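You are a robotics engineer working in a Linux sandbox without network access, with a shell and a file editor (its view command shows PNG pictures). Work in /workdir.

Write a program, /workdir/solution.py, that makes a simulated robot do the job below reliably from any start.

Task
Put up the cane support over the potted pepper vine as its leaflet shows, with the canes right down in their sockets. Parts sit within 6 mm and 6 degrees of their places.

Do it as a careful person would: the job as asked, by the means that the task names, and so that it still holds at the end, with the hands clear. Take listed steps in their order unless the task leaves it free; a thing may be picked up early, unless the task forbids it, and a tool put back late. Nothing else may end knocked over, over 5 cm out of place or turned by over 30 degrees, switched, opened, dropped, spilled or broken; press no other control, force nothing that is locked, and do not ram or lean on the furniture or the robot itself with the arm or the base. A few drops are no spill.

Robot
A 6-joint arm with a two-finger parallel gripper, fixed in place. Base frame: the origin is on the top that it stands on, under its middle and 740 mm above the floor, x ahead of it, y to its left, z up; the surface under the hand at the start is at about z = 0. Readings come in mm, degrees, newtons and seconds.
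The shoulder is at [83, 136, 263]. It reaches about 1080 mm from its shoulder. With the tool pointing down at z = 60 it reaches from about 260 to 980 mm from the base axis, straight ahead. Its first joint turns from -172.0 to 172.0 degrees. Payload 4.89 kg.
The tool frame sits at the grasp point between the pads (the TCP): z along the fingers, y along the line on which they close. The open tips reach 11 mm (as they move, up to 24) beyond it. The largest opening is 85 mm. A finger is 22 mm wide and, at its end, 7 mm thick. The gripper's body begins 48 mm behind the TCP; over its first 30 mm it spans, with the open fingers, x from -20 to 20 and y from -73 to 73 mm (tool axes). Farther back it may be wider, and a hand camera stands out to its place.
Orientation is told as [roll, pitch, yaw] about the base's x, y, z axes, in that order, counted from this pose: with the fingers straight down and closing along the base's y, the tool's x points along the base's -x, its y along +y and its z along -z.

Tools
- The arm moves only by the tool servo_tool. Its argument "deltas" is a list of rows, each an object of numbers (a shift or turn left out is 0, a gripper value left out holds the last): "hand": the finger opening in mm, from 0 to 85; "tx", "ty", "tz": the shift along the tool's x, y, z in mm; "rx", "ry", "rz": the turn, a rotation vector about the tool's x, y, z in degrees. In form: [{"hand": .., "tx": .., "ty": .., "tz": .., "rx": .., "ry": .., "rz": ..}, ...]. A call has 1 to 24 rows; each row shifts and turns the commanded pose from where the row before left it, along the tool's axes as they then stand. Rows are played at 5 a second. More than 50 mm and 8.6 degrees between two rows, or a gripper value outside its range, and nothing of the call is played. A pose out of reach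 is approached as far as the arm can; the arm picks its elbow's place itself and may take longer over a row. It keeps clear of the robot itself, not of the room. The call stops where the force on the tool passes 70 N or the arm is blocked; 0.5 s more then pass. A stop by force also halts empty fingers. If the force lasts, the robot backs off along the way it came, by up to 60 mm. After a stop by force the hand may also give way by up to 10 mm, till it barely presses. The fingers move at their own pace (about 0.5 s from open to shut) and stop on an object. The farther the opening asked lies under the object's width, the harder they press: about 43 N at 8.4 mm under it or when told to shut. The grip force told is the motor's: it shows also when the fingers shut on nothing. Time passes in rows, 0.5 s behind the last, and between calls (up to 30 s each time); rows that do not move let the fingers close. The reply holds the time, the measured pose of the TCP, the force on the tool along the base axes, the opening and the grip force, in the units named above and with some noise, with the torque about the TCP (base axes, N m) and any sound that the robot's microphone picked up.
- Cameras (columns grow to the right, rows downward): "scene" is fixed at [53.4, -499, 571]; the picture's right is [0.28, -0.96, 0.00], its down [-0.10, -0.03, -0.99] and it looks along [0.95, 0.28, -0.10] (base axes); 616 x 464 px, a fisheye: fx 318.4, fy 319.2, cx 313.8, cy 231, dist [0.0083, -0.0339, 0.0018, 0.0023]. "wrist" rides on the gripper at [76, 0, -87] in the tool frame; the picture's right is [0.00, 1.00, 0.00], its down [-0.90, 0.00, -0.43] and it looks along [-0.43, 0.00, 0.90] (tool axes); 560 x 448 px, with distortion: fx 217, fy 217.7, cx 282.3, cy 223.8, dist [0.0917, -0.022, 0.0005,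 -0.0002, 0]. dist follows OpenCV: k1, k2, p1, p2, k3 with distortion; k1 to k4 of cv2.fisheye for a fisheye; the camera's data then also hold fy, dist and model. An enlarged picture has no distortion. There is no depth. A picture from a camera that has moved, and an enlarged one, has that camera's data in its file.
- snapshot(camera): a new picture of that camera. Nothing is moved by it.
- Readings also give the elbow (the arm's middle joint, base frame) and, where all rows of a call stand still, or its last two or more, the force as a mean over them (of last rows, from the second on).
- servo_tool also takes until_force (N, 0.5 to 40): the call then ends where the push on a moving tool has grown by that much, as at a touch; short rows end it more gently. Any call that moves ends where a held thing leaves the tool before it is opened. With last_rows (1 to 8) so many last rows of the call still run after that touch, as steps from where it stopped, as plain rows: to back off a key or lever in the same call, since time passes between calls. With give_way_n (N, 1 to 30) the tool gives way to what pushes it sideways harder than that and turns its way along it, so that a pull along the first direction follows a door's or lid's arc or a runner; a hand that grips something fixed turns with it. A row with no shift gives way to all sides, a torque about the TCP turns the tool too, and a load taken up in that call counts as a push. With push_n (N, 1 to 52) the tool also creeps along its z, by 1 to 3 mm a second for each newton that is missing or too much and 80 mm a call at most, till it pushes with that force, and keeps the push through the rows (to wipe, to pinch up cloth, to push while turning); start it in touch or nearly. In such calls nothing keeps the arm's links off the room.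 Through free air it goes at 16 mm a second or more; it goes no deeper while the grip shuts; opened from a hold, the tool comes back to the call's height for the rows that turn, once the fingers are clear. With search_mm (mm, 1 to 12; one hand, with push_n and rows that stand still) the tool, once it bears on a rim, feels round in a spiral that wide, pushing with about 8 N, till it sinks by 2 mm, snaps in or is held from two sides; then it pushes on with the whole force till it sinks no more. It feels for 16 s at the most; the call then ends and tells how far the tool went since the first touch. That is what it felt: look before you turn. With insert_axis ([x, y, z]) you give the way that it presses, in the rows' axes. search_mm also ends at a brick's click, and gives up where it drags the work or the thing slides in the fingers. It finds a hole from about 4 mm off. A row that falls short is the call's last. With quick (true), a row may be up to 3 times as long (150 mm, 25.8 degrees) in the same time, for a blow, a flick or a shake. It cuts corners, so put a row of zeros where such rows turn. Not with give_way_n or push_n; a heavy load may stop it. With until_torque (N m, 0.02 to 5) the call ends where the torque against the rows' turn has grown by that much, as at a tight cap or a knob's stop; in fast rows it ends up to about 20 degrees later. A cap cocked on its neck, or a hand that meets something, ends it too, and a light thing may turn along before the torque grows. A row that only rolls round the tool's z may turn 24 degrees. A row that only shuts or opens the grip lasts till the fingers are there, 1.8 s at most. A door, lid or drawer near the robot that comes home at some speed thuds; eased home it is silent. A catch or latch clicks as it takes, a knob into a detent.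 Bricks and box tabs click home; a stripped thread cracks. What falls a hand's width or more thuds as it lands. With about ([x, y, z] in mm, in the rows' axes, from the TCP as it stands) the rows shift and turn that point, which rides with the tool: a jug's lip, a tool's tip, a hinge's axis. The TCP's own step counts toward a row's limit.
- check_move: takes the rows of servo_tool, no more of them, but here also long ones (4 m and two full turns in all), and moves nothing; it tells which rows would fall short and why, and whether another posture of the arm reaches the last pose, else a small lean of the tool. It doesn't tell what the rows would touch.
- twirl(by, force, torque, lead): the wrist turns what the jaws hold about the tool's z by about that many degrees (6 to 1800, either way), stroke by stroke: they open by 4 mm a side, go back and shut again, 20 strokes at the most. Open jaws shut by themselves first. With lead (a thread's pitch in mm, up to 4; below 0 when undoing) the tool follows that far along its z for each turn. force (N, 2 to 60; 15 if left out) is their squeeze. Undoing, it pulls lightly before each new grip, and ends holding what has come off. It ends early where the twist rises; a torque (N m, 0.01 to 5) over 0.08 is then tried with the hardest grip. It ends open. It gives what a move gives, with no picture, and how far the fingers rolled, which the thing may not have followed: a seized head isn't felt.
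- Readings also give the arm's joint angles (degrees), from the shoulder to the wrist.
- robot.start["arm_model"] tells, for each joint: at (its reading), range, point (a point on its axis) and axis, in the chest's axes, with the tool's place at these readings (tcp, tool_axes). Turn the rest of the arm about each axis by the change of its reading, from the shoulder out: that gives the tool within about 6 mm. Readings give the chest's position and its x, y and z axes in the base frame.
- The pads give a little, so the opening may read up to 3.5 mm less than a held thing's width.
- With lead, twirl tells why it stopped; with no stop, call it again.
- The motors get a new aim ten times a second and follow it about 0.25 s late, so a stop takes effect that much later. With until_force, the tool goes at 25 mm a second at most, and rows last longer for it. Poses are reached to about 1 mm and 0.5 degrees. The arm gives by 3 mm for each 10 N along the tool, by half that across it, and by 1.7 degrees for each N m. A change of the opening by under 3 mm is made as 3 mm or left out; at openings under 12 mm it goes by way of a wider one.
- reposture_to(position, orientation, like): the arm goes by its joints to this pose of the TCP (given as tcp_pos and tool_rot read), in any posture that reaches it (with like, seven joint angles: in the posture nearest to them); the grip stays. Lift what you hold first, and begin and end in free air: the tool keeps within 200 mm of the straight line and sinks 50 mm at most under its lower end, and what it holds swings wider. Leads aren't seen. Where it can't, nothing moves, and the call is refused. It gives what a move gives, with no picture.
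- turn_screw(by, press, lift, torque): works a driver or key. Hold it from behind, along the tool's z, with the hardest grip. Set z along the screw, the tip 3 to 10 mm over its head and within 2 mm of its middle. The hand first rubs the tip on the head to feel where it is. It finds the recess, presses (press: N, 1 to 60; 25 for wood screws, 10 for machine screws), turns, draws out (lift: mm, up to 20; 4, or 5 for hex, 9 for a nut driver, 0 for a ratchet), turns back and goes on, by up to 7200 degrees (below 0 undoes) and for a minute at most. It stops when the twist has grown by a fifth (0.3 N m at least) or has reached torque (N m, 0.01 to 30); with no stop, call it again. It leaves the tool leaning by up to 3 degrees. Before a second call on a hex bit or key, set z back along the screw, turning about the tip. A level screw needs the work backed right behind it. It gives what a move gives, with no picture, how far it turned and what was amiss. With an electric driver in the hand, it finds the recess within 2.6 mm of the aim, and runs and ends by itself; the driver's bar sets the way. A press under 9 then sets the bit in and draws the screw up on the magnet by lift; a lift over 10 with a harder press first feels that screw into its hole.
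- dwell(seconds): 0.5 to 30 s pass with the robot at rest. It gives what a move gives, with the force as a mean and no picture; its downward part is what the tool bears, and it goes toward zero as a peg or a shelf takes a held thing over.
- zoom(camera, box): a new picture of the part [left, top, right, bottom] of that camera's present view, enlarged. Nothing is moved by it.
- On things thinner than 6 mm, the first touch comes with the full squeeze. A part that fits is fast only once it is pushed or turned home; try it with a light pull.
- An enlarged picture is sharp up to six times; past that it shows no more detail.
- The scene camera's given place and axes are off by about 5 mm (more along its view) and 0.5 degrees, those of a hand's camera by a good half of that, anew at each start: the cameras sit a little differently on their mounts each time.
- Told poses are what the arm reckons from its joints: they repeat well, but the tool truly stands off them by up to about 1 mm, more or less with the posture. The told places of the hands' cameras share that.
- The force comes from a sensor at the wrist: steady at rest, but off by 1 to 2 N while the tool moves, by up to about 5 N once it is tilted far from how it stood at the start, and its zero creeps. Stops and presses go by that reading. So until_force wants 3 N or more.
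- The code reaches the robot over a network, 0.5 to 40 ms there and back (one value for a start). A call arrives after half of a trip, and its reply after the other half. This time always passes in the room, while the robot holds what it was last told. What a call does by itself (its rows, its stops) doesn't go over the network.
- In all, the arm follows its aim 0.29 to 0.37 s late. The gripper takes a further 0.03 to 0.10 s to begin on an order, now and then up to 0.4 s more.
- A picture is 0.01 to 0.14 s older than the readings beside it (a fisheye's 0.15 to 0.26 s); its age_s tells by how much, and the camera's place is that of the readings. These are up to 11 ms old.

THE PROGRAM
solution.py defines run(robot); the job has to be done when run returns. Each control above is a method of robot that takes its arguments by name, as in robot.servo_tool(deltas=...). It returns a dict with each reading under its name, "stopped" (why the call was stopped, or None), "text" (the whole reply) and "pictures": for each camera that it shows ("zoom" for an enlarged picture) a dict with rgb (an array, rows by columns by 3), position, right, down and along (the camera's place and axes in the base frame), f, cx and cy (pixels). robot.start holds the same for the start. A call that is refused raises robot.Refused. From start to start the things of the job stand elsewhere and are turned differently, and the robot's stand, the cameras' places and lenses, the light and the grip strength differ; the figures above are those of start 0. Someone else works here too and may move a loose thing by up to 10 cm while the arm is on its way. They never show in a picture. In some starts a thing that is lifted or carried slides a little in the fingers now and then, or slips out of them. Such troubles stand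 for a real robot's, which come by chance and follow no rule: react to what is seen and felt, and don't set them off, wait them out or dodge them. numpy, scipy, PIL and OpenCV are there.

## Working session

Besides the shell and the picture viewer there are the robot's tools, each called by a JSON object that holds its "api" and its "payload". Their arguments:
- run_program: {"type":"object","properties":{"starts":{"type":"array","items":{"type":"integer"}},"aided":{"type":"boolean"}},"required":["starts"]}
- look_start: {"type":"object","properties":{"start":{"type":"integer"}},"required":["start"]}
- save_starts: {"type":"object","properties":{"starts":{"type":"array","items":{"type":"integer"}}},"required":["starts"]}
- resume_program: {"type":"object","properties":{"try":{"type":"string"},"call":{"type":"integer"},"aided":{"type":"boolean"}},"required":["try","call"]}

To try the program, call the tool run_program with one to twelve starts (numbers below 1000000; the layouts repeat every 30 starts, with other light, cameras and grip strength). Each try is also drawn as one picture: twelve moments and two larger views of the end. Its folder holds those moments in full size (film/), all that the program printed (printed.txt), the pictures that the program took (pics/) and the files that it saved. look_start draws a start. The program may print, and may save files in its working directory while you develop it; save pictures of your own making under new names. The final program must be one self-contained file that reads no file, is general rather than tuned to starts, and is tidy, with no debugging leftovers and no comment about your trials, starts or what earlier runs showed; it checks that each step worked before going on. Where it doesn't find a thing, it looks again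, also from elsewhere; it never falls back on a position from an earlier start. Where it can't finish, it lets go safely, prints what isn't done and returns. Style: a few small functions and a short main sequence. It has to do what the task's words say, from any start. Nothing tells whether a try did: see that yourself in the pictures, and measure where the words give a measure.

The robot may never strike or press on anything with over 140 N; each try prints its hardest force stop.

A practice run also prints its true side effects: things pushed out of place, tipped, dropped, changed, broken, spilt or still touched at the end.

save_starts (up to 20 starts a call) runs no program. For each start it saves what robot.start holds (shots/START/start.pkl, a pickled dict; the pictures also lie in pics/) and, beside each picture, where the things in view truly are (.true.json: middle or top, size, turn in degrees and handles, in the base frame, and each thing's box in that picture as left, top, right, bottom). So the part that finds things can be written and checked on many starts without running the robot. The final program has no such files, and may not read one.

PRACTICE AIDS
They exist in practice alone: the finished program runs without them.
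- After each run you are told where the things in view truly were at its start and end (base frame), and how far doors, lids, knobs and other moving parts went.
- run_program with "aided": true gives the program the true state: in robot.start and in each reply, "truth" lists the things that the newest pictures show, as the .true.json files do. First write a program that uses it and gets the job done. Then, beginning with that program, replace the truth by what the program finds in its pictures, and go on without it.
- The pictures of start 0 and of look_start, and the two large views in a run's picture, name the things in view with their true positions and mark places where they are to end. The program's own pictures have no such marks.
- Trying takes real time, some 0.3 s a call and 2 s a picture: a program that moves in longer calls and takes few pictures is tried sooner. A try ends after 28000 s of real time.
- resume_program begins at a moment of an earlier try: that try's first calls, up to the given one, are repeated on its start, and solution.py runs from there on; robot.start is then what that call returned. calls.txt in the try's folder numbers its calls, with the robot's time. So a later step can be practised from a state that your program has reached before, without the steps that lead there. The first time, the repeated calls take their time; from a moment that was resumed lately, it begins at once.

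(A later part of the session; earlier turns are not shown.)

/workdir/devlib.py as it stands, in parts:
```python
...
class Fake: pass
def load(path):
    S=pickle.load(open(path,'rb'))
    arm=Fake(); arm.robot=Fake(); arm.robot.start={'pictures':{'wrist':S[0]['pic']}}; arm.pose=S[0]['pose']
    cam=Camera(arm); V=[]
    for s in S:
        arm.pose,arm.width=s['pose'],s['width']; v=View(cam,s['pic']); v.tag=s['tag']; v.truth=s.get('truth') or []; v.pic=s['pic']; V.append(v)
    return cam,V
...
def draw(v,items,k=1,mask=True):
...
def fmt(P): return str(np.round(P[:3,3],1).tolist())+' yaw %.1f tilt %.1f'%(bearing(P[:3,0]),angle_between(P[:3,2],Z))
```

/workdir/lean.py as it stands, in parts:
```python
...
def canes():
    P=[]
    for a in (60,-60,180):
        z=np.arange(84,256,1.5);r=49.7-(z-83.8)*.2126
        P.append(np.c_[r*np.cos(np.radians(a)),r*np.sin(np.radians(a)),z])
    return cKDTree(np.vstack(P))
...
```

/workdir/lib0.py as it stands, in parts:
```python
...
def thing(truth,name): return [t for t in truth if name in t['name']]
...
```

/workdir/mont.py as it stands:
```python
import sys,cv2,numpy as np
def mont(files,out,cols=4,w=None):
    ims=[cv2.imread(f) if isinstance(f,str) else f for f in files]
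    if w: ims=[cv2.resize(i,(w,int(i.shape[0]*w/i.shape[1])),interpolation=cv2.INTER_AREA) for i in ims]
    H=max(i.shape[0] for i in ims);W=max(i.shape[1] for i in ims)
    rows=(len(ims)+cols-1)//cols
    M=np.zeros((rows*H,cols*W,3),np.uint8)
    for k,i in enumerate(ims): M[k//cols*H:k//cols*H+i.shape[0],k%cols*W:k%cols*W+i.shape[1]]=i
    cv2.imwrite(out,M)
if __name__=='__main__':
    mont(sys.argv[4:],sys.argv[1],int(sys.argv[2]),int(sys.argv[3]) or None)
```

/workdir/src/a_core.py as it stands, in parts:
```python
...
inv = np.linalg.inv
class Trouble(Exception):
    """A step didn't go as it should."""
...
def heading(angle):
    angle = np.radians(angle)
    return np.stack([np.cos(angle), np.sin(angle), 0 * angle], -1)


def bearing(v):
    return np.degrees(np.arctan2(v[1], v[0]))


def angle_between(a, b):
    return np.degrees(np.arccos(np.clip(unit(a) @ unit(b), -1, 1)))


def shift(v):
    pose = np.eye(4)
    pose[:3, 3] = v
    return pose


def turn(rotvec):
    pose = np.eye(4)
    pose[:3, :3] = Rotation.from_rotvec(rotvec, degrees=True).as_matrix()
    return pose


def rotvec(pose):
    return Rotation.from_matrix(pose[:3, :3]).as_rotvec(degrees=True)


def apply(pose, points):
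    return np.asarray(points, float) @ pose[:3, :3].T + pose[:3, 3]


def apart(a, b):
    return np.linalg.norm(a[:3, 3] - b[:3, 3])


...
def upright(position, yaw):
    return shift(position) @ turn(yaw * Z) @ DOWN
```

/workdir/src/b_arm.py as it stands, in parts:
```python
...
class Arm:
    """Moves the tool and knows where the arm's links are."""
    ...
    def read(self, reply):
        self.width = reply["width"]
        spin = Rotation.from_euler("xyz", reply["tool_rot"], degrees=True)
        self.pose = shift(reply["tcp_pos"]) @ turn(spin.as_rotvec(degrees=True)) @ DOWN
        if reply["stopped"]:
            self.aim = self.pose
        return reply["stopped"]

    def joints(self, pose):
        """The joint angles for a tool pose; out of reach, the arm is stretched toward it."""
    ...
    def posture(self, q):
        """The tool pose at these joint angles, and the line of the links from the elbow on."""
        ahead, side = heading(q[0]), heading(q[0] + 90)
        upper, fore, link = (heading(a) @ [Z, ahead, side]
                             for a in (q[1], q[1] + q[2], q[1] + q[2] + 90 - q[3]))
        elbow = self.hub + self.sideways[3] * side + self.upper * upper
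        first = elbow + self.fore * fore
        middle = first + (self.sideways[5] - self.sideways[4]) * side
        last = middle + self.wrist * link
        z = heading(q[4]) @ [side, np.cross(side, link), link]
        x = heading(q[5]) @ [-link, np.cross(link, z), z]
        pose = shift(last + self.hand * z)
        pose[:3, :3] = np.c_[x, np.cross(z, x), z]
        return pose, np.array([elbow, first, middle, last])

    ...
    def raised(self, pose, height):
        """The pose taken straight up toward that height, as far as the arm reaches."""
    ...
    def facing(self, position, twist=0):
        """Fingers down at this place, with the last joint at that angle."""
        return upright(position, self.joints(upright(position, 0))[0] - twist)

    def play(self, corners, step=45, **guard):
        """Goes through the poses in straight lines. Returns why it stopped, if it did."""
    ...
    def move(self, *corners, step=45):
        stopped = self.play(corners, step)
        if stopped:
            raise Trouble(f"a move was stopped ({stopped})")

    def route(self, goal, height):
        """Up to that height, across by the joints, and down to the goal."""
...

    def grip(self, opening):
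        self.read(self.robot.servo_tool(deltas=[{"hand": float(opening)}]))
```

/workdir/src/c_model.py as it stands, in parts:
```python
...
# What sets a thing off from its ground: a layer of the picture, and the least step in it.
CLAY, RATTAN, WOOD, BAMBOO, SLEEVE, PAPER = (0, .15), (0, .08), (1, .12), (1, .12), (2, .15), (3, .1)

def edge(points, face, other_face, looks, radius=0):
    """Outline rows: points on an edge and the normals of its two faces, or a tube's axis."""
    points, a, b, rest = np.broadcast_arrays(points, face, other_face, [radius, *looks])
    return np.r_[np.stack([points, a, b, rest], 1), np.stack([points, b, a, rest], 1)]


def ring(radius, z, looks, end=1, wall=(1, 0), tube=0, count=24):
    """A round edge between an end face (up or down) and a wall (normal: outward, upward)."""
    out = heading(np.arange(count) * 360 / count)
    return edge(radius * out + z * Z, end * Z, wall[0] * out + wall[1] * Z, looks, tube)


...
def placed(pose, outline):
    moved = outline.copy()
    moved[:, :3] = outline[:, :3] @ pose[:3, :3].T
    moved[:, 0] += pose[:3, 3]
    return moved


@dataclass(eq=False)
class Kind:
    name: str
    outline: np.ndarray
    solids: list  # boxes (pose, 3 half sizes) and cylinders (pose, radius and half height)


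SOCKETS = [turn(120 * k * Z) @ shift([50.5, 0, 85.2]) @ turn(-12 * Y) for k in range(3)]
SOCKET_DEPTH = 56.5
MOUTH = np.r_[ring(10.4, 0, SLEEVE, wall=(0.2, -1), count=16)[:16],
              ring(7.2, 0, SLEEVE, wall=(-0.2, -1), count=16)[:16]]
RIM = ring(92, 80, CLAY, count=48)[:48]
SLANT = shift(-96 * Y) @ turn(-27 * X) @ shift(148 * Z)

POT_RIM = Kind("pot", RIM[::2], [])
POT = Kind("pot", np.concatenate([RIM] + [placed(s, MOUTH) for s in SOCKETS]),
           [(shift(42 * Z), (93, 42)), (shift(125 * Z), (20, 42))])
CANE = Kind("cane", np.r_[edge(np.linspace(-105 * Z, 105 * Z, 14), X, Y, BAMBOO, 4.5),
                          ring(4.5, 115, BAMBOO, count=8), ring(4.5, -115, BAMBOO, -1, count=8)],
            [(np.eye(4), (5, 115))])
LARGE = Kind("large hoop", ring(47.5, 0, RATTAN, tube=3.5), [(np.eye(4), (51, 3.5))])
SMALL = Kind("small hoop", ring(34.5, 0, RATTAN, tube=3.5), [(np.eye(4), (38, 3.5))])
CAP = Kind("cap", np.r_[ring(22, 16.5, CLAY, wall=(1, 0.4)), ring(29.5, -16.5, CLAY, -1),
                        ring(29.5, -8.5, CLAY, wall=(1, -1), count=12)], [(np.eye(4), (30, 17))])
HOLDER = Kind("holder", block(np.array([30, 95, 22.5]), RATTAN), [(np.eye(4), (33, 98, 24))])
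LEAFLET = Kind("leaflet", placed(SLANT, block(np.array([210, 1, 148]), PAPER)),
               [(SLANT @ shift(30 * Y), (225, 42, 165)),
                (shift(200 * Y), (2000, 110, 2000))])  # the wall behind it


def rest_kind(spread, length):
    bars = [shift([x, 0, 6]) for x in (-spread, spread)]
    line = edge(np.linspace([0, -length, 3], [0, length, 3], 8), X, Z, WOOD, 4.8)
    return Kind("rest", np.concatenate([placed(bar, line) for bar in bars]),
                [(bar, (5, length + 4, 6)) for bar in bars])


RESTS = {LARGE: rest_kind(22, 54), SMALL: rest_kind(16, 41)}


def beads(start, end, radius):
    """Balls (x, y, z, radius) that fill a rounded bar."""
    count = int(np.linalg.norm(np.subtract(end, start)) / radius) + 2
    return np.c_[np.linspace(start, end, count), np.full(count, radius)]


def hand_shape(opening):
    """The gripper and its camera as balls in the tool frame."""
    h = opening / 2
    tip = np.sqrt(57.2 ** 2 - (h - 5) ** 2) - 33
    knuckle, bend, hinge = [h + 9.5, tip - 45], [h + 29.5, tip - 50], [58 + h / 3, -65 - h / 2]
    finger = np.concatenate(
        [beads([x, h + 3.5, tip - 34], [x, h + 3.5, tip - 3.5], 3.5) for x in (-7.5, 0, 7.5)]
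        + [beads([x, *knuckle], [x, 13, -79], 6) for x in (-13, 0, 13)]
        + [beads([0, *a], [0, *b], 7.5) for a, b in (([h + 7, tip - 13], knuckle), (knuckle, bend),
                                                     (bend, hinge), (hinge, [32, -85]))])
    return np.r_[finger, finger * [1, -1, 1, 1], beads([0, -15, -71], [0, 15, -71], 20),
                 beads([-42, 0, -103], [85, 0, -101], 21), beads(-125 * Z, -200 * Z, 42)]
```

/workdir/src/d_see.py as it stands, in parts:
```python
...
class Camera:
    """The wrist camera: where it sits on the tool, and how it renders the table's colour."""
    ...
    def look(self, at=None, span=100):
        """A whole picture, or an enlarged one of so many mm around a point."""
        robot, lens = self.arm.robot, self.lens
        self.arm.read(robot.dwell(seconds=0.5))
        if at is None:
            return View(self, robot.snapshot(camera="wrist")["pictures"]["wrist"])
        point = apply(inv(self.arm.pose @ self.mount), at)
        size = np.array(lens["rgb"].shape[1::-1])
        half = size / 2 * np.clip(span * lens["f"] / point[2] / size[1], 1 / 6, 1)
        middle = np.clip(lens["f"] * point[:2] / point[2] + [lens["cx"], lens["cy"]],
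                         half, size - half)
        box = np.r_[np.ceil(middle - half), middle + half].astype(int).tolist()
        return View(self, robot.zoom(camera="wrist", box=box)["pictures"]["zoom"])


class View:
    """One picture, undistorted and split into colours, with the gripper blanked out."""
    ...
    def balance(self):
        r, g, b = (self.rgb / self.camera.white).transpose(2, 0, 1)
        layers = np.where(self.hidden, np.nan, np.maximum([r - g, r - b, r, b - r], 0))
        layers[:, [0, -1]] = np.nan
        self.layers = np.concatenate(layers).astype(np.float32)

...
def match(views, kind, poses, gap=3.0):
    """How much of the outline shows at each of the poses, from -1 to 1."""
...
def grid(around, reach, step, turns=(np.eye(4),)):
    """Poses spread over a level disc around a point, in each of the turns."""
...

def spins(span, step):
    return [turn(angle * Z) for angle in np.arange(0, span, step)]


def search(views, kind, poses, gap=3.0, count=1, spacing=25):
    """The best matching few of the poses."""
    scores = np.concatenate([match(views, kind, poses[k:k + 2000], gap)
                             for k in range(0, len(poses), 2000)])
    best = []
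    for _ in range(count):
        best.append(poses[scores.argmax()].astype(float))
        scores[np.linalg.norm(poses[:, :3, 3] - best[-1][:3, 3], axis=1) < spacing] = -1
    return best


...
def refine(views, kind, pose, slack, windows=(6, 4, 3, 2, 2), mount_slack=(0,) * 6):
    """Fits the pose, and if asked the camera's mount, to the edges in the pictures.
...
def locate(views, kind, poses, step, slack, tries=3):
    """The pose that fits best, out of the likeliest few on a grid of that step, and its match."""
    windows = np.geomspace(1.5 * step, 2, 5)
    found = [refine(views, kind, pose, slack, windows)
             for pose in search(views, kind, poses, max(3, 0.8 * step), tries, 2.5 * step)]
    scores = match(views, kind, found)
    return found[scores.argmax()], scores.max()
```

View /workdir/pics/m1.png

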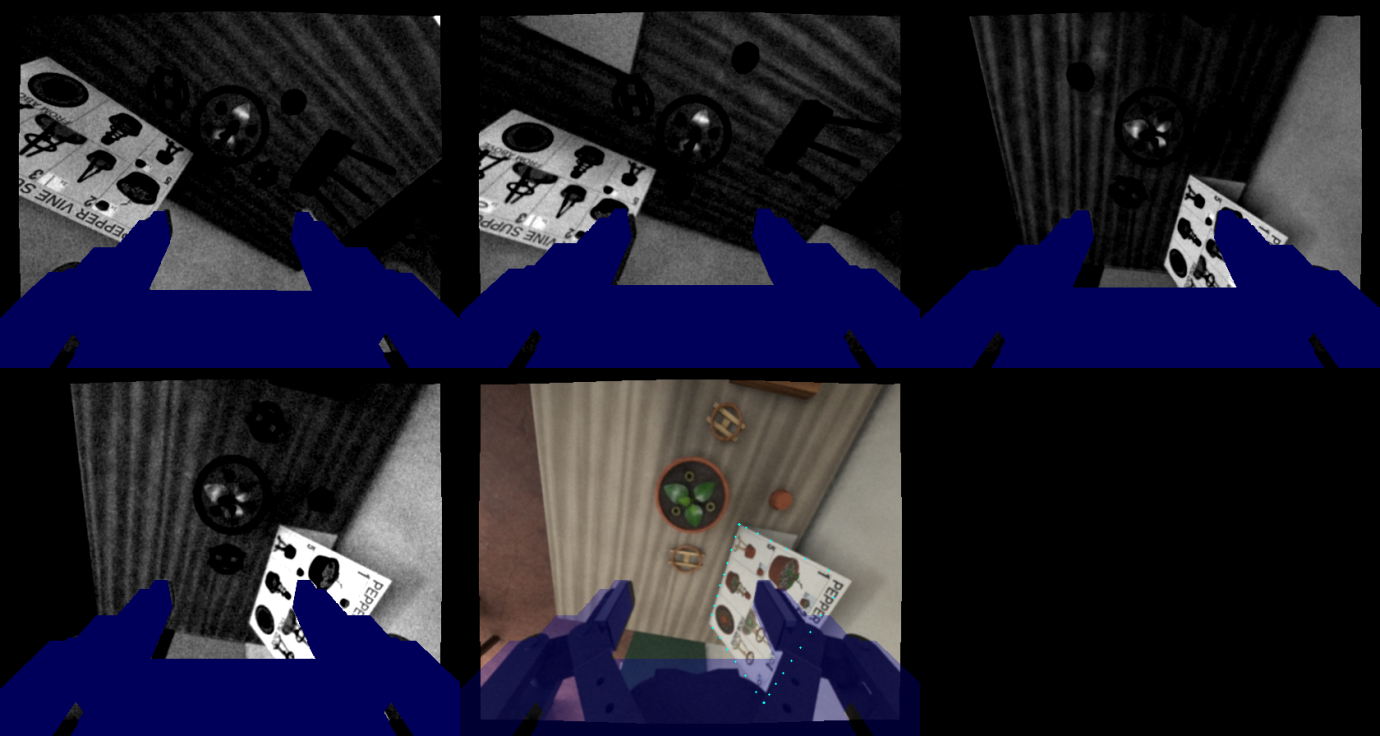

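```bash
cd /workdir; python3 - <<'E'
s=open('src/b_arm.py').read()
s=s.replace('''        elbow = self.hub + self.sideways[3] * side + self.upper * upper
''','''        shoulder = self.hub + self.sideways[1] * side
        elbow = self.hub + self.sideways[3] * side + self.upper * upper
''').replace('''        return pose, np.array([elbow, first, middle, last])''','''        return pose, [self.hub - 90 * Z, self.hub, shoulder, shoulder + self.upper * upper,
                      elbow, first, middle, last]''').replace("and the line of the links from the elbow on.","and the line that the links follow.")
s=s.replace('''    def grip(self''','''    def gaps(self, pose, balls, solids):
        """How far the hand (as balls) and the links stay from each solid, and from each other."""
        line = self.posture(self.joints(pose))[1]
        links = [beads(a, b, 60) for a, b in zip(line, line[1:])]
        hand, inner = np.c_[apply(pose, balls[:, :3]), balls[:, 3]], np.concatenate(links[:-2])
        body = np.concatenate([hand, *links])
        return [(distance(solid, body[:, :3]) - body[:, 3]).min() for solid in solids] + [
            (cdist(hand[:, :3], inner[:, :3]) - hand[:, 3:] - inner[:, 3]).min()]

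    def grip(self''')
open('src/b_arm.py','w').write(s)
s=open('src/a_core.py').read()
s+='''

def beads(start, end, radius):
    """Balls (x, y, z, radius) that fill a rounded bar."""
    count = int(np.linalg.norm(np.subtract(end, start)) / radius) + 2
    return np.c_[np.linspace(start, end, count), np.full(count, radius)]


def distance(solid, points):
    """From a box (pose, 3 half sizes) or a cylinder (pose, radius and half height)."""
    pose, size = solid
    local = np.abs((points - pose[:3, 3]) @ pose[:3, :3])
    if len(size) == 2:
        local = np.c_[np.hypot(local[:, 0], local[:, 1]), local[:, 2]]
    local -= size
    return np.linalg.norm(np.maximum(local, 0), axis=1) + np.minimum(local.max(1), 0)


def between(a, b, step):
    """Poses along the straight way from a to b."""
    return [shift(t * (b - a)[:3, 3]) @ a @ turn(t * rotvec(inv(a) @ b))
            for t in np.linspace(0, 1, int(apart(a, b) / step) + 2)]
'''
open('src/a_core.py','w').write(s)
s=open('src/c_model.py').read()
a=s.index('def beads'); b=s.index('def hand_shape'); s=s[:a]+s[b:]
s=s.replace('''@dataclass(eq=False)
class Kind:
    name: str
    outline: np.ndarray
    solids: list  # boxes (pose, 3 half sizes) and cylinders (pose, radius and half height)
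''','''@dataclass(eq=False)
class Kind:
    name: str
    outline: np.ndarray
    solids: list
    balls: np.ndarray = None  # its shape while it is carried
    grips: list = None        # tool poses in its own frame
    width: float = 0          # between the pads
    play: tuple = (0, 0)      # how much wider the fingers open to take it, and to let it go


@dataclass(eq=False)
class Thing:
    kind: Kind
    pose: np.ndarray


def hoop_kind(name, radius, lean):
    """Pinched by its wall, with the hand leaning outward to stay off the canes."""
    grips = [spin @ shift(radius * X) @ turn(lean * Y) @ upright(17 * Z, side)
             for spin in spins(360, 7.5) for side in (-90, 90)]
    return Kind(name, ring(radius, 0, RATTAN, tube=3.5), [(np.eye(4), (radius + 3.5, 3.5))],
                np.c_[radius * heading(np.arange(0, 360, 15)), np.full(24, 3.5)], grips, 7, (15, 11))


def rest_kind(spread, length):
    bars = [shift([x, 0, 6]) for x in (-spread, spread)]
    line = edge(np.linspace([0, -length, 3], [0, length, 3], 8), X, Z, WOOD, 4.8)
    return Kind("rest", np.concatenate([placed(bar, line) for bar in bars]),
                [(bar, (5, length + 4, 6)) for bar in bars])
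''')
a=s.index('CANE = Kind'); b=s.index('HOLDER = Kind')
s=s[:a]+'''CANE = Kind("cane", np.r_[edge(np.linspace(-105 * Z, 105 * Z, 14), X, Y, BAMBOO, 4.5),
                          ring(4.5, 115, BAMBOO, count=8), ring(4.5, -115, BAMBOO, -1, count=8)],
            [(np.eye(4), (4.5, 115))], beads(-110 * Z, 110 * Z, 4.5),
            [spin @ upright(105 * Z, 0) for spin in spins(360, 15)], 9, (27, 8))
LARGE = hoop_kind("large hoop", 47.5, 27)
SMALL = hoop_kind("small hoop", 34.5, 31)
CAP = Kind("cap", np.r_[ring(22, 16.5, CLAY, wall=(1, 0.4)), ring(29.5, -16.5, CLAY, -1),
                        ring(29.5, -8.5, CLAY, wall=(1, -1), count=12)], [(np.eye(4), (30, 16.5))],
           np.c_[15 * heading(np.arange(0, 360, 45)), np.full(8, 15)],
           [spin @ upright(5.5 * Z, 0) for spin in spins(360, 15)], 59, (26, 20))
'''+s[b:]
a=s.index('def rest_kind',s.index('LEAFLET = ')); b=s.index('RESTS = ')
s=s[:a].rstrip()+'\n'+s[b:]
s=s.replace('''RESTS = {LARGE: rest_kind(22, 54), SMALL: rest_kind(16, 41)}
''','''RESTS = {LARGE: rest_kind(22, 54), SMALL: rest_kind(16, 41)}
FIXTURES = [(shift(-500 * Z), (5000, 500)), (shift([22, -48, 50]), (138, 172, 52))]  # table, plinth

# Where the parts' middles belong, in the pot's frame.
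CANE_SEATS = [socket @ shift((115 - SOCKET_DEPTH) * Z) for socket in SOCKETS]
LARGE_SEAT, SMALL_SEAT, CAP_SEAT = shift(131 * Z), shift(191 * Z), shift(243.5 * Z)
''')
open('src/c_model.py','w').write(s)
s=open('src/d_see.py').read()
a=s.index('def spins'); b=s.index('def search'); sp=s[a:b]; s=s[:a]+s[b:]
s=s.replace('''        self.arm.read(robot.dwell(seconds=0.5))
''','''        self.arm.settle()
''')
open('src/d_see.py','w').write(s)
open('src/a_core.py','a').write('\n\n'+sp.rstrip()+'\n')
open('src/b_arm.py','a').write('''
    def settle(self):
        self.read(self.robot.dwell(seconds=0.5))
        self.aim = self.pose
''')
E
cat > src/e_job.py <<'E'


# ---------------------------------------------------------------- the job

FOUND = 0.62       # the least match at which a thing counts as seen
HIGH, CLEAR = 450, 340  # tool heights for looking about and for moving over everything
LEVEL = (8, 8, 0, 0, 0, 0)
MOUNT_SLACK = (3, 3, 5, 0.6, 0.6, 0.6)


class Job:
    def __init__(self, robot):
        self.arm = Arm(robot)
        self.camera = Camera(self.arm)
        self.pot = None
        self.things = []   # what stands about on the table
        self.fitted = []   # (kind, seat) of the parts that are on the pot
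        self.held = None   # the part in the hand, with its pose in the tool frame

    # ---- finding things

    def look_round(self, place, twists, zoom_on=None):
        views = []
        for twist in twists:
            self.travel(self.arm.facing(place, twist), min(place[2], CLEAR))
            views.append(self.camera.look(zoom_on, 230))
        return views

    def find_pot(self):
        arm = self.arm
        here, twist = arm.pose[:3, 3], arm.joints(arm.pose)[5]
        for radius, swing in ((480, 0), (400, 30), (400, -30)):
            place = heading(bearing(here) + swing) * min(np.hypot(*here[:2]), radius) + HIGH * Z
            for twist in (twist, 120, 0, -120):
                views = self.look_round(place, [twist])
                pose, score = locate(views, POT_RIM, grid(place - HIGH * Z, 700, 5), 5, LEVEL)
                if score > 0.8:
                    return pose
        raise Trouble("the pot isn't to be seen")

    def survey(self):
        """Finds the pot, measures the camera's mount on it, and finds everything around it."""
        pose = self.find_pot()
        high = self.look_round(pose[:3, 3] + HIGH * Z, (-120, 0, 120))
        self.camera.white = np.nanmedian(np.concatenate([v.rgb[v.hidden == 0] for v in high]), 0)
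        for view in high:
            view.balance()
        pose, _ = locate(high, POT_RIM, grid(pose[:3, 3], 130, 4), 4, LEVEL)
        low = self.look_round(pose[:3, 3] + 215 * Z, (120, 0, -120), pose[:3, 3] + 80 * Z)
        pose = refine(high + low, POT_RIM, pose, LEVEL, (10, 8, 6, 4), MOUNT_SLACK)
        pose, = search(low, POT, grid(pose[:3, 3], 0, 1, spins(120, 2)), 1.6)
        pose = refine(high + low, POT, pose, (3, 3, 0, 0, 0, 3), (3, 2, 1.5, 1.5), MOUNT_SLACK)
        if min(match([view], POT_RIM, pose, 2)[0] for view in high + low) < FOUND:
            raise Trouble("the pictures of the pot don't agree")
        self.pot = Thing(POT, pose)
        self.things = [self.pot]
        self.take_stock(high)

    def take_stock(self, views):
        middle = self.pot.pose[:3, 3]
        poses = grid(middle, 600, 25, spins(360, 8))
        facing_pot = np.einsum("nk,nk->n", poses[:, :3, 3] - middle, poses[:, :3, 1]) > 150
        pose, score = locate(views, LEAFLET, poses[facing_pot], 25, (30, 30, 0, 0, 0, 6), 5)
        if score > 0.35:
            self.things.append(Thing(LEAFLET, pose))
        pose, score = locate(views, HOLDER, grid(middle + 22.5 * Z, 500, 12, spins(180, 10)), 12,
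                             (10, 10, 0, 0, 0, 6))
        if score > FOUND:
            self.things.append(Thing(HOLDER, pose))
            self.things += [Thing(CANE, pose @ shift([0, y, 97.5])) for y in (-65, 0, 65)]
        for kind, z in ((LARGE, 15.5), (SMALL, 15.5), (CAP, 16.5)):
            pose, score = locate(views, kind, grid(middle + z * Z, 500, 4), 4, LEVEL)
            if score > FOUND:
                self.things.append(Thing(kind, pose))
                if kind in RESTS:
                    rest, = search(views, RESTS[kind], grid(pose[:3, 3] - z * Z, 0, 1, spins(180, 3)))
                    self.things.append(Thing(RESTS[kind], rest))

    def refind(self, views, thing):
        """Brings a standing thing's pose up to date. Returns how far it was off."""
        kind, old = thing.kind, thing.pose
        slack = (5, 5, 0, 0, 0, 2) if kind is POT else (5, 5, 0, 0, 0, 0)
        pose = refine(views, kind, old, slack, (5, 3, 2, 2))
        score = match(views, POT_RIM if kind is POT else kind, pose)[0]
        if score < (0.4 if kind is CANE else FOUND):
            raise Trouble(f"the {kind.name} isn't where it was ({score:.2f})")
        thing.pose = pose
        return apart(old, pose)

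    # ---- keeping clear

    def solids(self, but=None):
        things = [(t.kind, t.pose) for t in self.things if t is not but]
        things += [(kind, self.pot.pose @ seat) for kind, seat in self.fitted]
        return FIXTURES + [(pose @ own, size) for kind, pose in things for own, size in kind.solids]

    def gaps(self, corners, balls, but=None, step=15):
        poses = [pose for a, b in zip(corners, corners[1:]) for pose in between(a, b, step)[1:]]
        solids = self.solids(but)
        return np.min([self.arm.gaps(pose, balls, solids) for pose in corners[:1] + poses], axis=0)

    def choose(self, ways, opening, but=None):
        """Which of the ways (tool poses, from the goal outward) leaves the most room."""
        arm, balls = self.arm, hand_shape(opening)
        twist, costs = arm.joints(arm.aim)[5], {}
        for k, way in enumerate(ways):
            if all(map(arm.reaches, way)):
                top = arm.raised(way[-1], CLEAR)
                gaps = self.gaps(way + [top], balls, but, 30)
                if gaps.min() > 0:
                    costs[k] = (np.exp(-gaps / 6).sum() + (CLEAR - min(top[2, 3], CLEAR)) / 200
                                + abs(arm.joints(way[0])[5] - twist) / 4000)
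        if not costs:
            raise Trouble("there is no room for the hand")
        return min(costs, key=costs.get)

    def travel(self, goal, height=CLEAR):
        self.arm.move(*self.arm.route(goal, height))

    # ---- handling

    def pick(self, part):
        arm, kind = self.arm, part.kind
        opening = kind.width + kind.play[0]
        ways = [[part.pose @ grip, part.pose @ grip @ shift(-70 * Z)] for grip in kind.grips]
        grip = kind.grips[self.choose(ways, opening, part)]
        ready = grip @ shift(-70 * Z)
        self.travel(arm.raised(part.pose @ ready, CLEAR))
        arm.grip(opening)
        self.refind([self.camera.look()], part)
        arm.move(part.pose @ ready)
        self.refind([self.camera.look()], part)
        arm.move(part.pose @ grip @ shift(-40 * Z))
        arm.play([part.pose @ grip], 5, until_force=5)
        if apart(arm.pose, part.pose @ grip) > 4:
            raise Trouble(f"the fingers met something at the {kind.name}")
        arm.grip(0)
        arm.settle()
        if abs(arm.width - kind.width) > 5:
            raise Trouble(f"the fingers missed the {kind.name}")
        self.things.remove(part)
        self.held = Thing(kind, inv(grip))
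        arm.move(shift(50 * Z) @ arm.aim, step=15)

    def inspect_grip(self, views):
        """Measures how the part sits in the fingers."""
        kind, tool = self.held.kind, self.arm.pose
        in_tool = Kind(kind.name, placed(self.held.pose, kind.outline), [])
        pose = refine(views, in_tool, tool, (2, 0.5, 4, 1 if kind is CANE else 4, 3, 1), (8, 6, 4, 3, 2, 2))
        self.held.pose = inv(tool) @ pose @ self.held.pose

    def place(self, seat, lift):
        arm, kind = self.arm, self.held.kind
        height = 285 + 220 * (kind is CANE)

        def tool(spin, up=0):
            return self.pot.pose @ seat @ shift(up * Z) @ spin @ inv(self.held.pose)

        options = spins(360, 5)
        if kind is CANE:
            outward = (self.pot.pose @ seat)[:3, 0]
            options = [spin for spin in options if angle_between(tool(spin)[:3, 0], outward) < 28]
        ways = [[tool(spin) @ shift(-50 * Z), tool(spin), tool(spin, lift)] for spin in options]
        spin = options[self.choose(ways, kind.width + kind.play[1])]
        self.travel(arm.raised(tool(spin, lift), max(height, CLEAR)), max(height, CLEAR))
        views = [self.camera.look()]
        self.refind(views, self.pot)
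        self.inspect_grip(views)
        for _ in range(3):
            arm.move(tool(spin, lift))
            views = [self.camera.look()]
            if kind is CANE:
                views.append(self.camera.look(apply(self.pot.pose @ seat, -60 * Z), 110))
            self.refind(views, self.pot)
            self.inspect_grip(views)
            if apart(arm.pose @ self.held.pose, self.pot.pose @ seat @ shift(lift * Z)) < 3:
                break
        arm.move(tool(spin, lift))
        beyond, force = {CANE: (6, 8), CAP: (6, 5)}.get(kind, (-1, 4))
        arm.play([tool(spin, -beyond)], 4, until_force=force)
        short = (inv(self.pot.pose @ seat) @ arm.pose @ self.held.pose)[2, 3]
        print(kind.name, "short", round(short, 1))
        if short > 12:
            raise Trouble(f"the {kind.name} stopped {short:.0f} mm short")
        arm.grip(kind.width + kind.play[1])
        self.held = None
        arm.move(arm.aim @ shift(-50 * Z), step=15)
        self.fitted.append((kind, seat))
        arm.move(arm.raised(arm.aim, CLEAR))
        arm.grip(85)
        views = [self.camera.look()]
        pose = refine(views, kind, self.pot.pose @ seat, (3, 3, 8, 3, 3, 0))
        off = inv(self.pot.pose @ seat) @ pose
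        print(kind.name, "seated", off[:3, 3].round(1), rotvec(off).round(1), match(views, kind, pose))

    def nearest(self, kind):
        parts = [thing for thing in self.things if thing.kind is kind]
        if not parts:
            raise Trouble(f"no {kind.name} is to be seen")
        return min(parts, key=lambda part: apart(part.pose, self.pot.pose))


def run(robot):
    job = Job(robot)
    job.survey()
    for kind, seat, lift in [(CANE, seat, SOCKET_DEPTH + 10) for seat in CANE_SEATS] + [
            (LARGE, LARGE_SEAT, 150), (SMALL, SMALL_SEAT, 90), (CAP, CAP_SEAT, 50)]:
        job.pick(job.nearest(kind))
        job.place(seat, lift)
E
cat > dev_tail.py <<'E'


# ======================= development hooks
import pickle as _pk, traceback as _tb, sys as _sys
_S = []
_run, _vinit = run, View.__init__
class _Spy:
    def __init__(s, r): s._r = r; s.start = r.start; s.Refused = r.Refused; s.truth = None; s.n = 0
    def __getattr__(s, k):
        f = getattr(s._r, k)
        def g(**kw):
            rep = f(**kw); s.n += 1
            if 'truth' in rep: s.truth = rep['truth']
            if rep.get('stopped') and 'until_force' not in kw: print('  [%d] STOP' % s.n, rep['stopped'][:150], rep['tcp_pos'], rep['width'])
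            return rep
        return g
def _init(self, camera, picture):
    _vinit(self, camera, picture)
    fr = _sys._getframe(2); tag = fr.f_code.co_name
    if tag.startswith('<'): tag = fr.f_back.f_code.co_name
    j = _J[0]
    _S.append(dict(tag=tag, pic=picture, pose=camera.arm.pose.copy(), width=camera.arm.width, truth=camera.arm.robot.truth, call=camera.arm.robot.n,
                   mount=camera.mount.copy(), white=camera.white, held=None if not j.held else (j.held.kind.name, j.held.pose.copy()),
                   things=[(t.kind.name, t.pose.copy()) for t in j.things], fitted=[(k.name, s) for k, s in j.fitted]))
View.__init__ = _init
_J = []; _jinit = Job.__init__
def _ji(self, robot): _J.append(self); _jinit(self, robot)
Job.__init__ = _ji
def run(robot):
    np.set_printoptions(precision=2, suppress=True)
    try: _run(_Spy(robot))
    except Exception: print(_tb.format_exc()[-600:])
    _S.insert(0, dict(tag='start', pic=robot.start['pictures']['wrist'], pose=Arm(robot).pose, width=85, truth=robot.start.get('truth'), call=0))
    _pk.dump(_S, open('shots.pkl', 'wb'))
E
cat > mk.sh <<'E'
cd /workdir; cat src/*.py > solution.py; [ "$1" = final ] || cat dev_tail.py >> solution.py; python3 -c "import solution"
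E
sh mk.sh; df -h /workdir | tail -1
```

```text
/dev/vda        252G  1.7G   80G   3% /
```

{"api": "run_program", "payload": {"starts": [147], "aided": true}}

```text
start 147: the program ran to its end; ended at 52 s after 26 calls; force stops 0; side effects: none; picture: runs/021_start147/film.png
truly, at the start (base frame, mm): pepper vine pot middle [475.0, -241.0, 84.0], turned 176.0 degrees; bamboo cane middle [755.0, -171.0, 120.0], turned -174.0 degrees; bamboo cane middle [762.0, -235.0, 120.0], turned -174.0 degrees; bamboo cane middle [768.0, -300.0, 120.0], turned -174.0 degrees; large rattan hoop middle [276.0, -270.0, 16.0], turned -173.0 degrees; small rattan hoop middle [639.0, -304.0, 16.0], turned -167.0 degrees; clay cane cap middle [630.0, -83.0, 17.0], turned -21.0 degrees
truly, at the end (base frame, mm): pepper vine pot middle [475.0, -241.0, 84.0], turned 176.0 degrees; bamboo cane middle [755.0, -171.0, 120.0], turned -174.0 degrees; bamboo cane middle [762.0, -235.0, 120.0], turned -174.0 degrees; bamboo cane middle [768.0, -300.0, 120.0], turned -174.0 degrees; large rattan hoop middle [276.0, -270.0, 16.0], turned -173.0 degrees; small rattan hoop middle [639.0, -304.0, 16.0], turned -167.0 degrees; clay cane cap middle [630.0, -83.0, 17.0], turned -21.0 degrees; cane holder middle [762.0, -235.0, 23.0], turned -174.0 degrees; small hoop rest middle [639.0, -304.0, 6.0], turned -167.0 degrees
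Traceback (most recent call last):
  File "solution.py", line 736, in run
    try: _run(_Spy(robot))
         ~~~~^^^^^^^^^^^^^
  File "solution.py", line 704, in run
    job.pick(job.nearest(kind))
    ~~~~~~~~^^^^^^^^^^^^^^^^^^^
  File "solution.py", line 626, in pick
    self.refind([self.camera.look()], part)
    ~~~~~~~~~~~^^^^^^^^^^^^^^^^^^^^^^^^^^^^
  File "solution.py", line 582, in refind
    raise Trouble(f"the {kind.name} isn't where it was ({score:.2f})")
<run_path>.Trouble: the cane isn't where it was (0.24)
```

```bash
cd /workdir; cat >> devlib.py <<'E'
KINDS={k.name:k for k in (POT,CANE,LARGE,SMALL,CAP,HOLDER,LEAFLET)}
def load2(run):
    """views with the mounts and white that the program ended with"""
    path=glob.glob(f'/workdir/runs/{run}*')[0]+'/shots.pkl'
    S=pickle.load(open(path,'rb'))
    arm=Fake(); arm.robot=Fake(); arm.robot.start={'pictures':{'wrist':S[0]['pic']}}; arm.pose=S[0]['pose']
    cam=Camera(arm); cam.mount0=cam.mount; cam.mount=S[-1]['mount']; cam.white=S[-1]['white']; V=[]
    for s in S:
        arm.pose,arm.width=s['pose'],s['width']; v=View(cam,s['pic']); v.tag=s['tag']; v.truth=s.get('truth') or []; v.s=s; V.append(v)
    return cam,V
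def beliefs(v):
    s=v.s; it=[(KINDS[n],p) for n,p in s.get('things',[]) if n in KINDS]
    if s.get('held'): it.append((KINDS[s['held'][0]],s['pose']@s['held'][1]))
    if it: it+=[(KINDS[n],it[0][1]@p) for n,p in s.get('fitted',[])]
    return it
E
cat > sv.py <<'E'
from devlib import *
cam,V=load2(sys.argv[1])
if len(sys.argv)==2: print([(i,v.tag,v.s['call']) for i,v in enumerate(V)]); sys.exit()
idx=[int(i) for i in sys.argv[2].split(',')]; w=int(sys.argv[3]) if len(sys.argv)>3 else 560
ims=[]
for i in idx:
    im=draw(V[i],beliefs(V[i]) if len(sys.argv)<5 else [],w/560,mask=len(sys.argv)<5); cv2.putText(im,f'{i} {V[i].tag} c{V[i].s["call"]}',(5,18),0,.6,(0,255,255),2); ims.append(im)
mont(ims,'pics/m1.png',min(len(ims),1500//w),w)
E
python3 sv.py 021 -1 900
```

```text
(no output)
```

View /workdir/pics/m1.png

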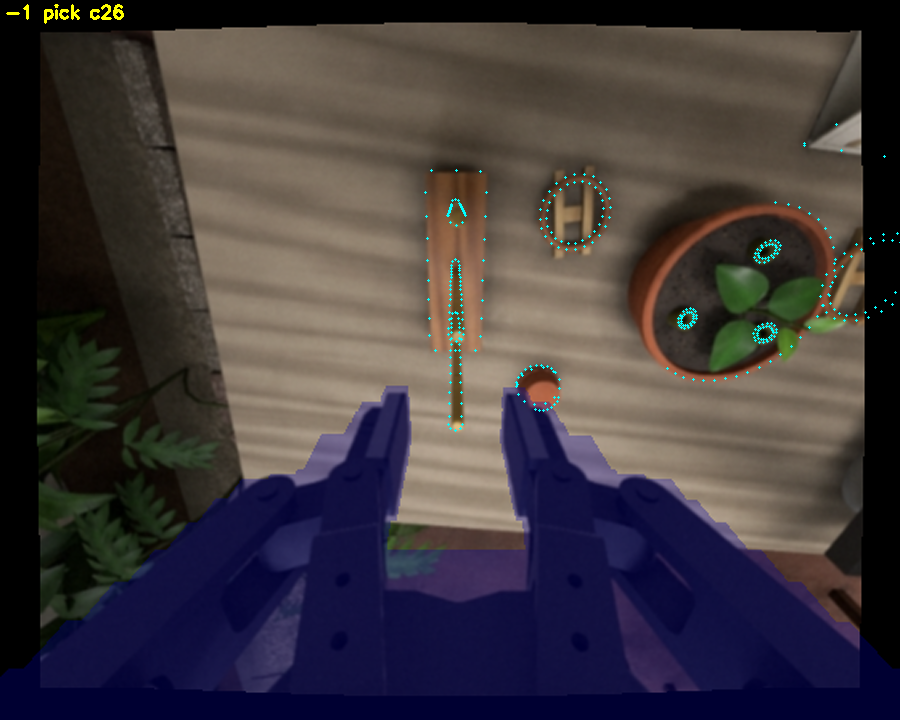

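```bash
cd /workdir; python3 - <<'E'
s=open('src/d_see.py').read()
s=s.replace('''        layers = np.where(self.hidden, np.nan, np.maximum([r - g, r - b, r, b - r], 0))
''','''        yellow = (np.minimum(r, g) - b) / (g + 0.2)
        layers = np.where(self.hidden, np.nan, np.maximum([r - g, r - b, r, b - r, yellow], 0))
''')
open('src/d_see.py','w').write(s)
s=open('src/c_model.py').read()
s=s.replace("(1, .12), (1, .12), (2","(1, .12), (4, .1), (2")
s=s.replace("[spin @ upright(105 * Z, 0) for spin in spins(360, 15)]","[upright(105 * Z, side + yaw) for side in (0, 180) for yaw in range(-45, 46, 15)]")
open('src/c_model.py','w').write(s)
E
sh mk.sh
```

```text
(no output)
```

{"api": "run_program", "payload": {"starts": [147], "aided": true}}

```text
start 147: the program ran to its end; ended at 37 s after 22 calls; force stops 0; side effects: none; picture: runs/022_start147/film.png
truly, at the start (base frame, mm): pepper vine pot middle [475.0, -241.0, 84.0], turned 176.0 degrees; bamboo cane middle [755.0, -171.0, 120.0], turned -174.0 degrees; bamboo cane middle [762.0, -235.0, 120.0], turned -174.0 degrees; bamboo cane middle [768.0, -300.0, 120.0], turned -174.0 degrees; large rattan hoop middle [276.0, -270.0, 16.0], turned -173.0 degrees; small rattan hoop middle [639.0, -304.0, 16.0], turned -167.0 degrees; clay cane cap middle [630.0, -83.0, 17.0], turned -21.0 degrees
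truly, at the end (base frame, mm): pepper vine pot middle [458.0, -166.0, 84.0], turned 177.0 degrees; bamboo cane middle [755.0, -171.0, 120.0], turned -174.0 degrees; bamboo cane middle [762.0, -235.0, 120.0], turned -174.0 degrees; bamboo cane middle [768.0, -300.0, 120.0], turned -174.0 degrees; large rattan hoop middle [276.0, -270.0, 16.0], turned -173.0 degrees; small rattan hoop middle [639.0, -304.0, 16.0], turned -167.0 degrees; clay cane cap middle [630.0, -83.0, 17.0], turned -21.0 degrees; small hoop rest middle [639.0, -304.0, 6.0], turned -167.0 degrees; large hoop rest middle [276.0, -270.0, 6.0], turned -173.0 degrees; cane holder middle [762.0, -235.0, 23.0], turned -174.0 degrees; pepper vine support leaflet middle [200.0, -487.0, 133.0], turned 180.0 degrees
Traceback (most recent call last):
  File "solution.py", line 737, in run
    try: _run(_Spy(robot))
         ~~~~^^^^^^^^^^^^^
  File "solution.py", line 702, in run
    job.survey()
    ~~~~~~~~~~^^
  File "solution.py", line 551, in survey
    raise Trouble("the pictures of the pot don't agree")
<run_path>.Trouble: the pictures of the pot don't agree
```

```bash
cd /workdir; python3 - <<'E'
import pickle
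S=pickle.load(open('runs/022_start147/shots.pkl','rb'))
for s in S: print(s['tag'],s['call'],s['pose'][:3,3].round(),[t['centre'] for t in s['truth'] if 'pot' in t['name']])
E
cat runs/022*/calls.txt | tr '\n' ';'; diff <(cut -d' ' -f1- runs/021*/calls.txt | head -22) runs/022*/calls.txt | head
```

```text
start 0 [416. 154. 305.] [[475.0, -241.0, 84.0]]
look_round 3 [416. 154. 450.] [[475.0, -241.0, 84.0]]
look_round 7 [ 473. -240.  449.] [[475.0, -241.0, 84.0]]
look_round 10 [ 473. -240.  450.] [[475.0, -241.0, 84.0]]
look_round 13 [ 473. -240.  450.] [[475.0, -241.0, 84.0]]
look_round 16 [ 475. -241.  215.] [[458.0, -166.0, 84.0]]
look_round 19 [ 476. -241.  215.] [[458.0, -166.0, 84.0]]
look_round 22 [ 476. -241.  215.] [[458.0, -166.0, 84.0]]
1 1.7 s servo_tool;2 2.7 s dwell;3 2.7 s snapshot;4 8.6 s servo_tool;5 9.8 s servo_tool;6 10.9 s dwell;7 10.9 s snapshot;8 15.6 s servo_tool;9 16.6 s dwell;10 16.6 s snapshot;11 21.3 s servo_tool;12 22.3 s dwell;13 22.4 s snapshot;14 24.9 s servo_tool;15 26.0 s dwell;16 26.0 s zoom;17 30.7 s servo_tool;18 31.7 s dwell;19 31.7 s zoom;20 36.4 s servo_tool;21 37.4 s dwell;22 37.5 s zoom;14c14
< 14 25.0 s servo_tool
---
> 14 24.9 s servo_tool
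18,21c18,21
< 18 31.8 s dwell
< 19 31.8 s zoom
< 20 36.5 s servo_tool
< 21 37.5 s dwell
---
```

```bash
cd /workdir; python3 - <<'E'
s=open('src/e_job.py').read()
a=s.index('    def survey'); b=s.index('    def take_stock')
s=s[:a]+'''    def survey(self):
        """Finds the pot, measures the camera's mount on it, and finds everything around it."""
        camera, pose = self.camera, self.find_pot()
        high = self.look_round(pose[:3, 3] + HIGH * Z, (-120, 0, 120))
        camera.white = np.nanmedian(np.concatenate([v.rgb[v.hidden == 0] for v in high]), axis=0)
        for view in high:
            view.balance()
        pose, _ = locate(high[-1:], POT_RIM, grid(pose[:3, 3], 130, 4), 4, LEVEL)
        low = self.look_round(pose[:3, 3] + 215 * Z, (120, 0, -120), pose[:3, 3] + 80 * Z)
        told = camera.mount
        pose = refine(high + low, POT_RIM, pose, LEVEL, (10, 8, 6, 4), MOUNT_SLACK)
        pose, = search(low, POT, grid(pose[:3, 3], 0, 1, spins(120, 2)), 1.6)
        pose = refine(high + low, POT, pose, (3, 3, 0, 0, 0, 3), (3, 2, 1.5, 1.5), MOUNT_SLACK)
        if min(match([view], POT_RIM, pose, 2)[0] for view in high + low) < 0.75:
            camera.mount = told
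            raise Trouble("the pictures of the pot don't agree")
        self.pot = Thing(POT, pose)
        self.things = [self.pot]
        self.take_stock(high)

'''+s[b:]
a=s.index('    def refind'); b=s.index('    # ---- keeping clear')
s=s[:a]+'''    def follow(self, views, thing):
        """Brings a standing thing's pose up to date, also if it was moved. True if it is seen."""
        kind, old = thing.kind, thing.pose
        shape = POT_RIM if kind is POT else kind
        slack = (5, 5, 0, 0, 0, 2 * (kind in (POT, HOLDER)))
        pose = refine(views, kind, old, slack, (5, 3, 2, 2))
        score = match(views, shape, pose)[0]
        if score < (0.4 if kind is CANE else FOUND):
            if kind is CANE:
                return False
            step, yaws = (12, range(-40, 41, 10)) if kind is HOLDER else (4, [0])
            turns = [turn(rotvec(old) + yaw * Z) for yaw in yaws]
            pose, score = locate(views, shape, grid(old[:3, 3], 130, step, turns), step, slack)
            if score < 0.75:
                return False
            if kind is POT:
                pose, = search(views, POT, [pose @ turn(yaw * Z) for yaw in range(-58, 60, 2)], 1.6)
                pose = refine(views, POT, pose, slack, (3, 2, 2))
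            print(kind.name, "moved", (pose - old)[:3, 3])
        thing.pose = pose
        if kind is HOLDER:
            for cane in self.things:
                if cane.kind is CANE and apart(old, pose) > 4:
                    cane.pose = pose @ inv(old) @ cane.pose
        return True

    def check(self, views, thing, others=False):
        """Follows the thing, and if asked its neighbours. Returns how far the farthest moved."""
        things = [t for t in self.things if others and t.kind in (POT, HOLDER, LARGE, SMALL, CAP)
                  and apart(t.pose, thing.pose) < 300 and t is not thing]
        before = [t.pose for t in things + [thing]]
        for other in things:
            self.follow(views, other)
        if not self.follow(views, thing):
            raise Trouble(f"the {thing.kind.name} isn't where it was")
        return max(apart(t.pose, old) for t, old in zip(things + [thing], before))

'''+s[b:]
a=s.index('        ways = [[part.pose @ grip'); b=s.index('        arm.move(part.pose @ grip @ shift(-40')
s=s[:a]+'''        for _ in range(4):
            ways = [[part.pose @ grip, part.pose @ grip @ shift(-70 * Z)] for grip in kind.grips]
            grip = kind.grips[self.choose(ways, opening, part)]
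            ready = grip @ shift(-70 * Z)
            self.travel(arm.raised(part.pose @ ready, CLEAR))
            arm.grip(opening)
            if self.check([self.camera.look()], part, others=True) < 10:
                arm.move(part.pose @ ready)
                if self.check([self.camera.look()], part, others=True) < 10:
                    break
'''+s[b:]
a=s.index('        options = spins(360, 5)'); b=s.index('        for _ in range(3):\n            arm.move(tool')
s=s[:a]+'''        for _ in range(4):
            options = spins(360, 5)
            if kind is CANE:
                outward = (self.pot.pose @ seat)[:3, 0]
                options = [spin for spin in options if angle_between(tool(spin)[:3, 0], outward) < 28]
            ways = [[tool(spin) @ shift(-50 * Z), tool(spin), tool(spin, lift)] for spin in options]
            spin = options[self.choose(ways, kind.width + kind.play[1])]
            self.travel(arm.raised(tool(spin, lift), max(height, CLEAR)), max(height, CLEAR))
            views = [self.camera.look()]
            self.inspect_grip(views)
            if self.check(views, self.pot) < 10:
                break
'''+s[b:]
s=s.replace("            self.refind(views, self.pot)\n","            self.check(views, self.pot)\n")
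s=s.replace("    job.survey()\n","    try:\n        job.survey()\n    except Trouble as t:\n        print(t)\n        job.survey()\n")
open('src/e_job.py','w').write(s)
s=open('src/d_see.py').read()
s=s.replace('''    scores = np.concatenate([match''','''    poses = np.asarray(poses)
    scores = np.concatenate([match''')
open('src/d_see.py','w').write(s)
s=open('dev_tail.py').read()
s=s.replace("            if 'truth' in rep: s.truth = rep['truth']\n","""            if 'truth' in rep: s.truth = rep['truth']; _events(s.n, rep['truth'])
""")
s=s.replace("class _Spy:","""_last = {}
def _events(n, truth):
    for t in truth:
        if 'bamboo' in t['name']: continue
        c = np.array(t['centre']); o = _last.get(t['name'])
        held = _J and _J[0].held and _J[0].held.kind.name.split()[0] in t['name'] and 'rest' not in t['name']
        if o is not None and np.linalg.norm(c - o[0]) > 5 and not held and not o[2]: print('  [%d] EVENT' % n, t['name'], o[:2], '->', c, t['yaw'], 'tilt', t['tilt'])
        _last[t['name']] = (c, t['yaw'], bool(held))
class _Spy:""")
open('dev_tail.py','w').write(s)
E
sh mk.sh
```

```text
(no output)
```

{"api": "run_program", "payload": {"starts": [147], "aided": true}}

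```text
start 147: the program ran to its end; ended at 114 s after 71 calls; force stops 0; side effects: pv cane is still touched; picture: runs/023_start147/film.png
truly, at the start (base frame, mm): pepper vine pot middle [475.0, -241.0, 84.0], turned 176.0 degrees; bamboo cane middle [755.0, -171.0, 120.0], turned -174.0 degrees; bamboo cane middle [762.0, -235.0, 120.0], turned -174.0 degrees; bamboo cane middle [768.0, -300.0, 120.0], turned -174.0 degrees; large rattan hoop middle [276.0, -270.0, 16.0], turned -173.0 degrees; small rattan hoop middle [639.0, -304.0, 16.0], turned -167.0 degrees; clay cane cap middle [630.0, -83.0, 17.0], turned -21.0 degrees
truly, at the end (base frame, mm): pepper vine pot middle [542.0, -199.0, 84.0], turned 175.0 degrees; bamboo cane middle [563.0, -192.0, 196.0], turned 4.0 degrees; bamboo cane middle [762.0, -235.0, 120.0], turned -174.0 degrees; bamboo cane middle [768.0, -300.0, 120.0], turned -174.0 degrees; large rattan hoop middle [276.0, -270.0, 16.0], turned -173.0 degrees; small rattan hoop middle [639.0, -304.0, 16.0], turned -167.0 degrees; clay cane cap middle [630.0, -83.0, 17.0], turned -21.0 degrees; small hoop rest middle [639.0, -304.0, 6.0], turned -167.0 degrees; cane holder middle [762.0, -235.0, 23.0], turned -174.0 degrees; large hoop rest middle [276.0, -270.0, 6.0], turned -173.0 degrees
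  [14] EVENT pepper vine pot (array([ 475., -241.,   84.]), 176.0) -> [ 536. -203.   84.] 175.0 tilt 0
  [15] EVENT pepper vine pot (array([ 536., -203.,   84.]), 175.0) -> [ 542. -199.   84.] 175.0 tilt 0
the pictures of the pot don't agree
cane short 56.9
Traceback (most recent call last):
  File "solution.py", line 782, in run
    try: _run(_Spy(robot))
         ~~~~^^^^^^^^^^^^^
  File "solution.py", line 743, in run
    job.place(seat, lift)
    ~~~~~~~~~^^^^^^^^^^^^
  File "solution.py", line 714, in place
    raise Trouble(f"the {kind.name} stopped {short:.0f} mm short")
<run_path>.Trouble: the cane stopped 57 mm short
```

```bash
cd /workdir; python3 sv.py 023; cat > t3.py <<'E'
from devlib import *
np.set_printoptions(precision=2,suppress=True)
cam,V=load2(sys.argv[1]); i=int(sys.argv[2])
vs=V[i-1:i+1] if i!=-1 else V[-2:]
s=vs[0].s; held=s['held'][1]; tool=s['pose']; pot=s['things'][0][1]
print('held',held[:3,3],held[:3,2]*57,'tip',apply(held,-115*Z)); print([(t['centre'],t['tilt'],t['yaw']) for t in s['truth'] if 'bamboo' in t['name']][0], (tool@held)[:3,3])
in_tool=Kind('',placed(held,CANE.outline),[])
p=refine(vs,in_tool,tool,(2,.5,4,1,3,1),(8,6,4,3,2,2)); h2=inv(tool)@p@held
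print('held',h2[:3,3],h2[:3,2]*57,'tip',apply(h2,-115*Z))
p2=refine(vs,POT,pot,(5,5,0,0,0,2),(5,3,2,2)); print(fmt(pot),fmt(p2))
a=draw(vs[0],[(CANE,tool@h2),(POT,p2)],2.5,mask=False)[250:950,350:1050]
mont([a,draw(vs[1],[(CANE,tool@h2),(POT,p2)],1.5,mask=False)[:672,70:742]],'pics/m1.png',2,700)
E
python3 t3.py 023 -1
```

```text
[(0, 'start', 0), (1, 'look_round', 3), (2, 'look_round', 7), (3, 'look_round', 10), (4, 'look_round', 13), (5, 'look_round', 16), (6, 'look_round', 19), (7, 'look_round', 22), (8, 'look_round', 25), (9, 'look_round', 28), (10, 'look_round', 31), (11, 'look_round', 34), (12, 'look_round', 37), (13, 'look_round', 40), (14, 'look_round', 43), (15, 'pick', 47), (16, 'pick', 50), (17, 'place', 59), (18, 'place', 62), (19, 'place', 64), (20, 'place', 67), (21, 'place', 69)]
held [  0.51  -0.11 104.9 ] [ -0.32  -0.2  -57.  ] tip [  1.16   0.29 219.9 ]
([563.0, -192.0, 206.0], 11, 4.0) [ 565.68 -189.11  207.08]
held [  2.87  -0.17 104.48] [ -1.55  -0.04 -56.98] tip [  6.01  -0.09 219.44]
[542.2, -198.8, 0.0] yaw 24.5 tilt 0.0 [542.6, -198.8, 0.0] yaw 24.5 tilt 0.0
```

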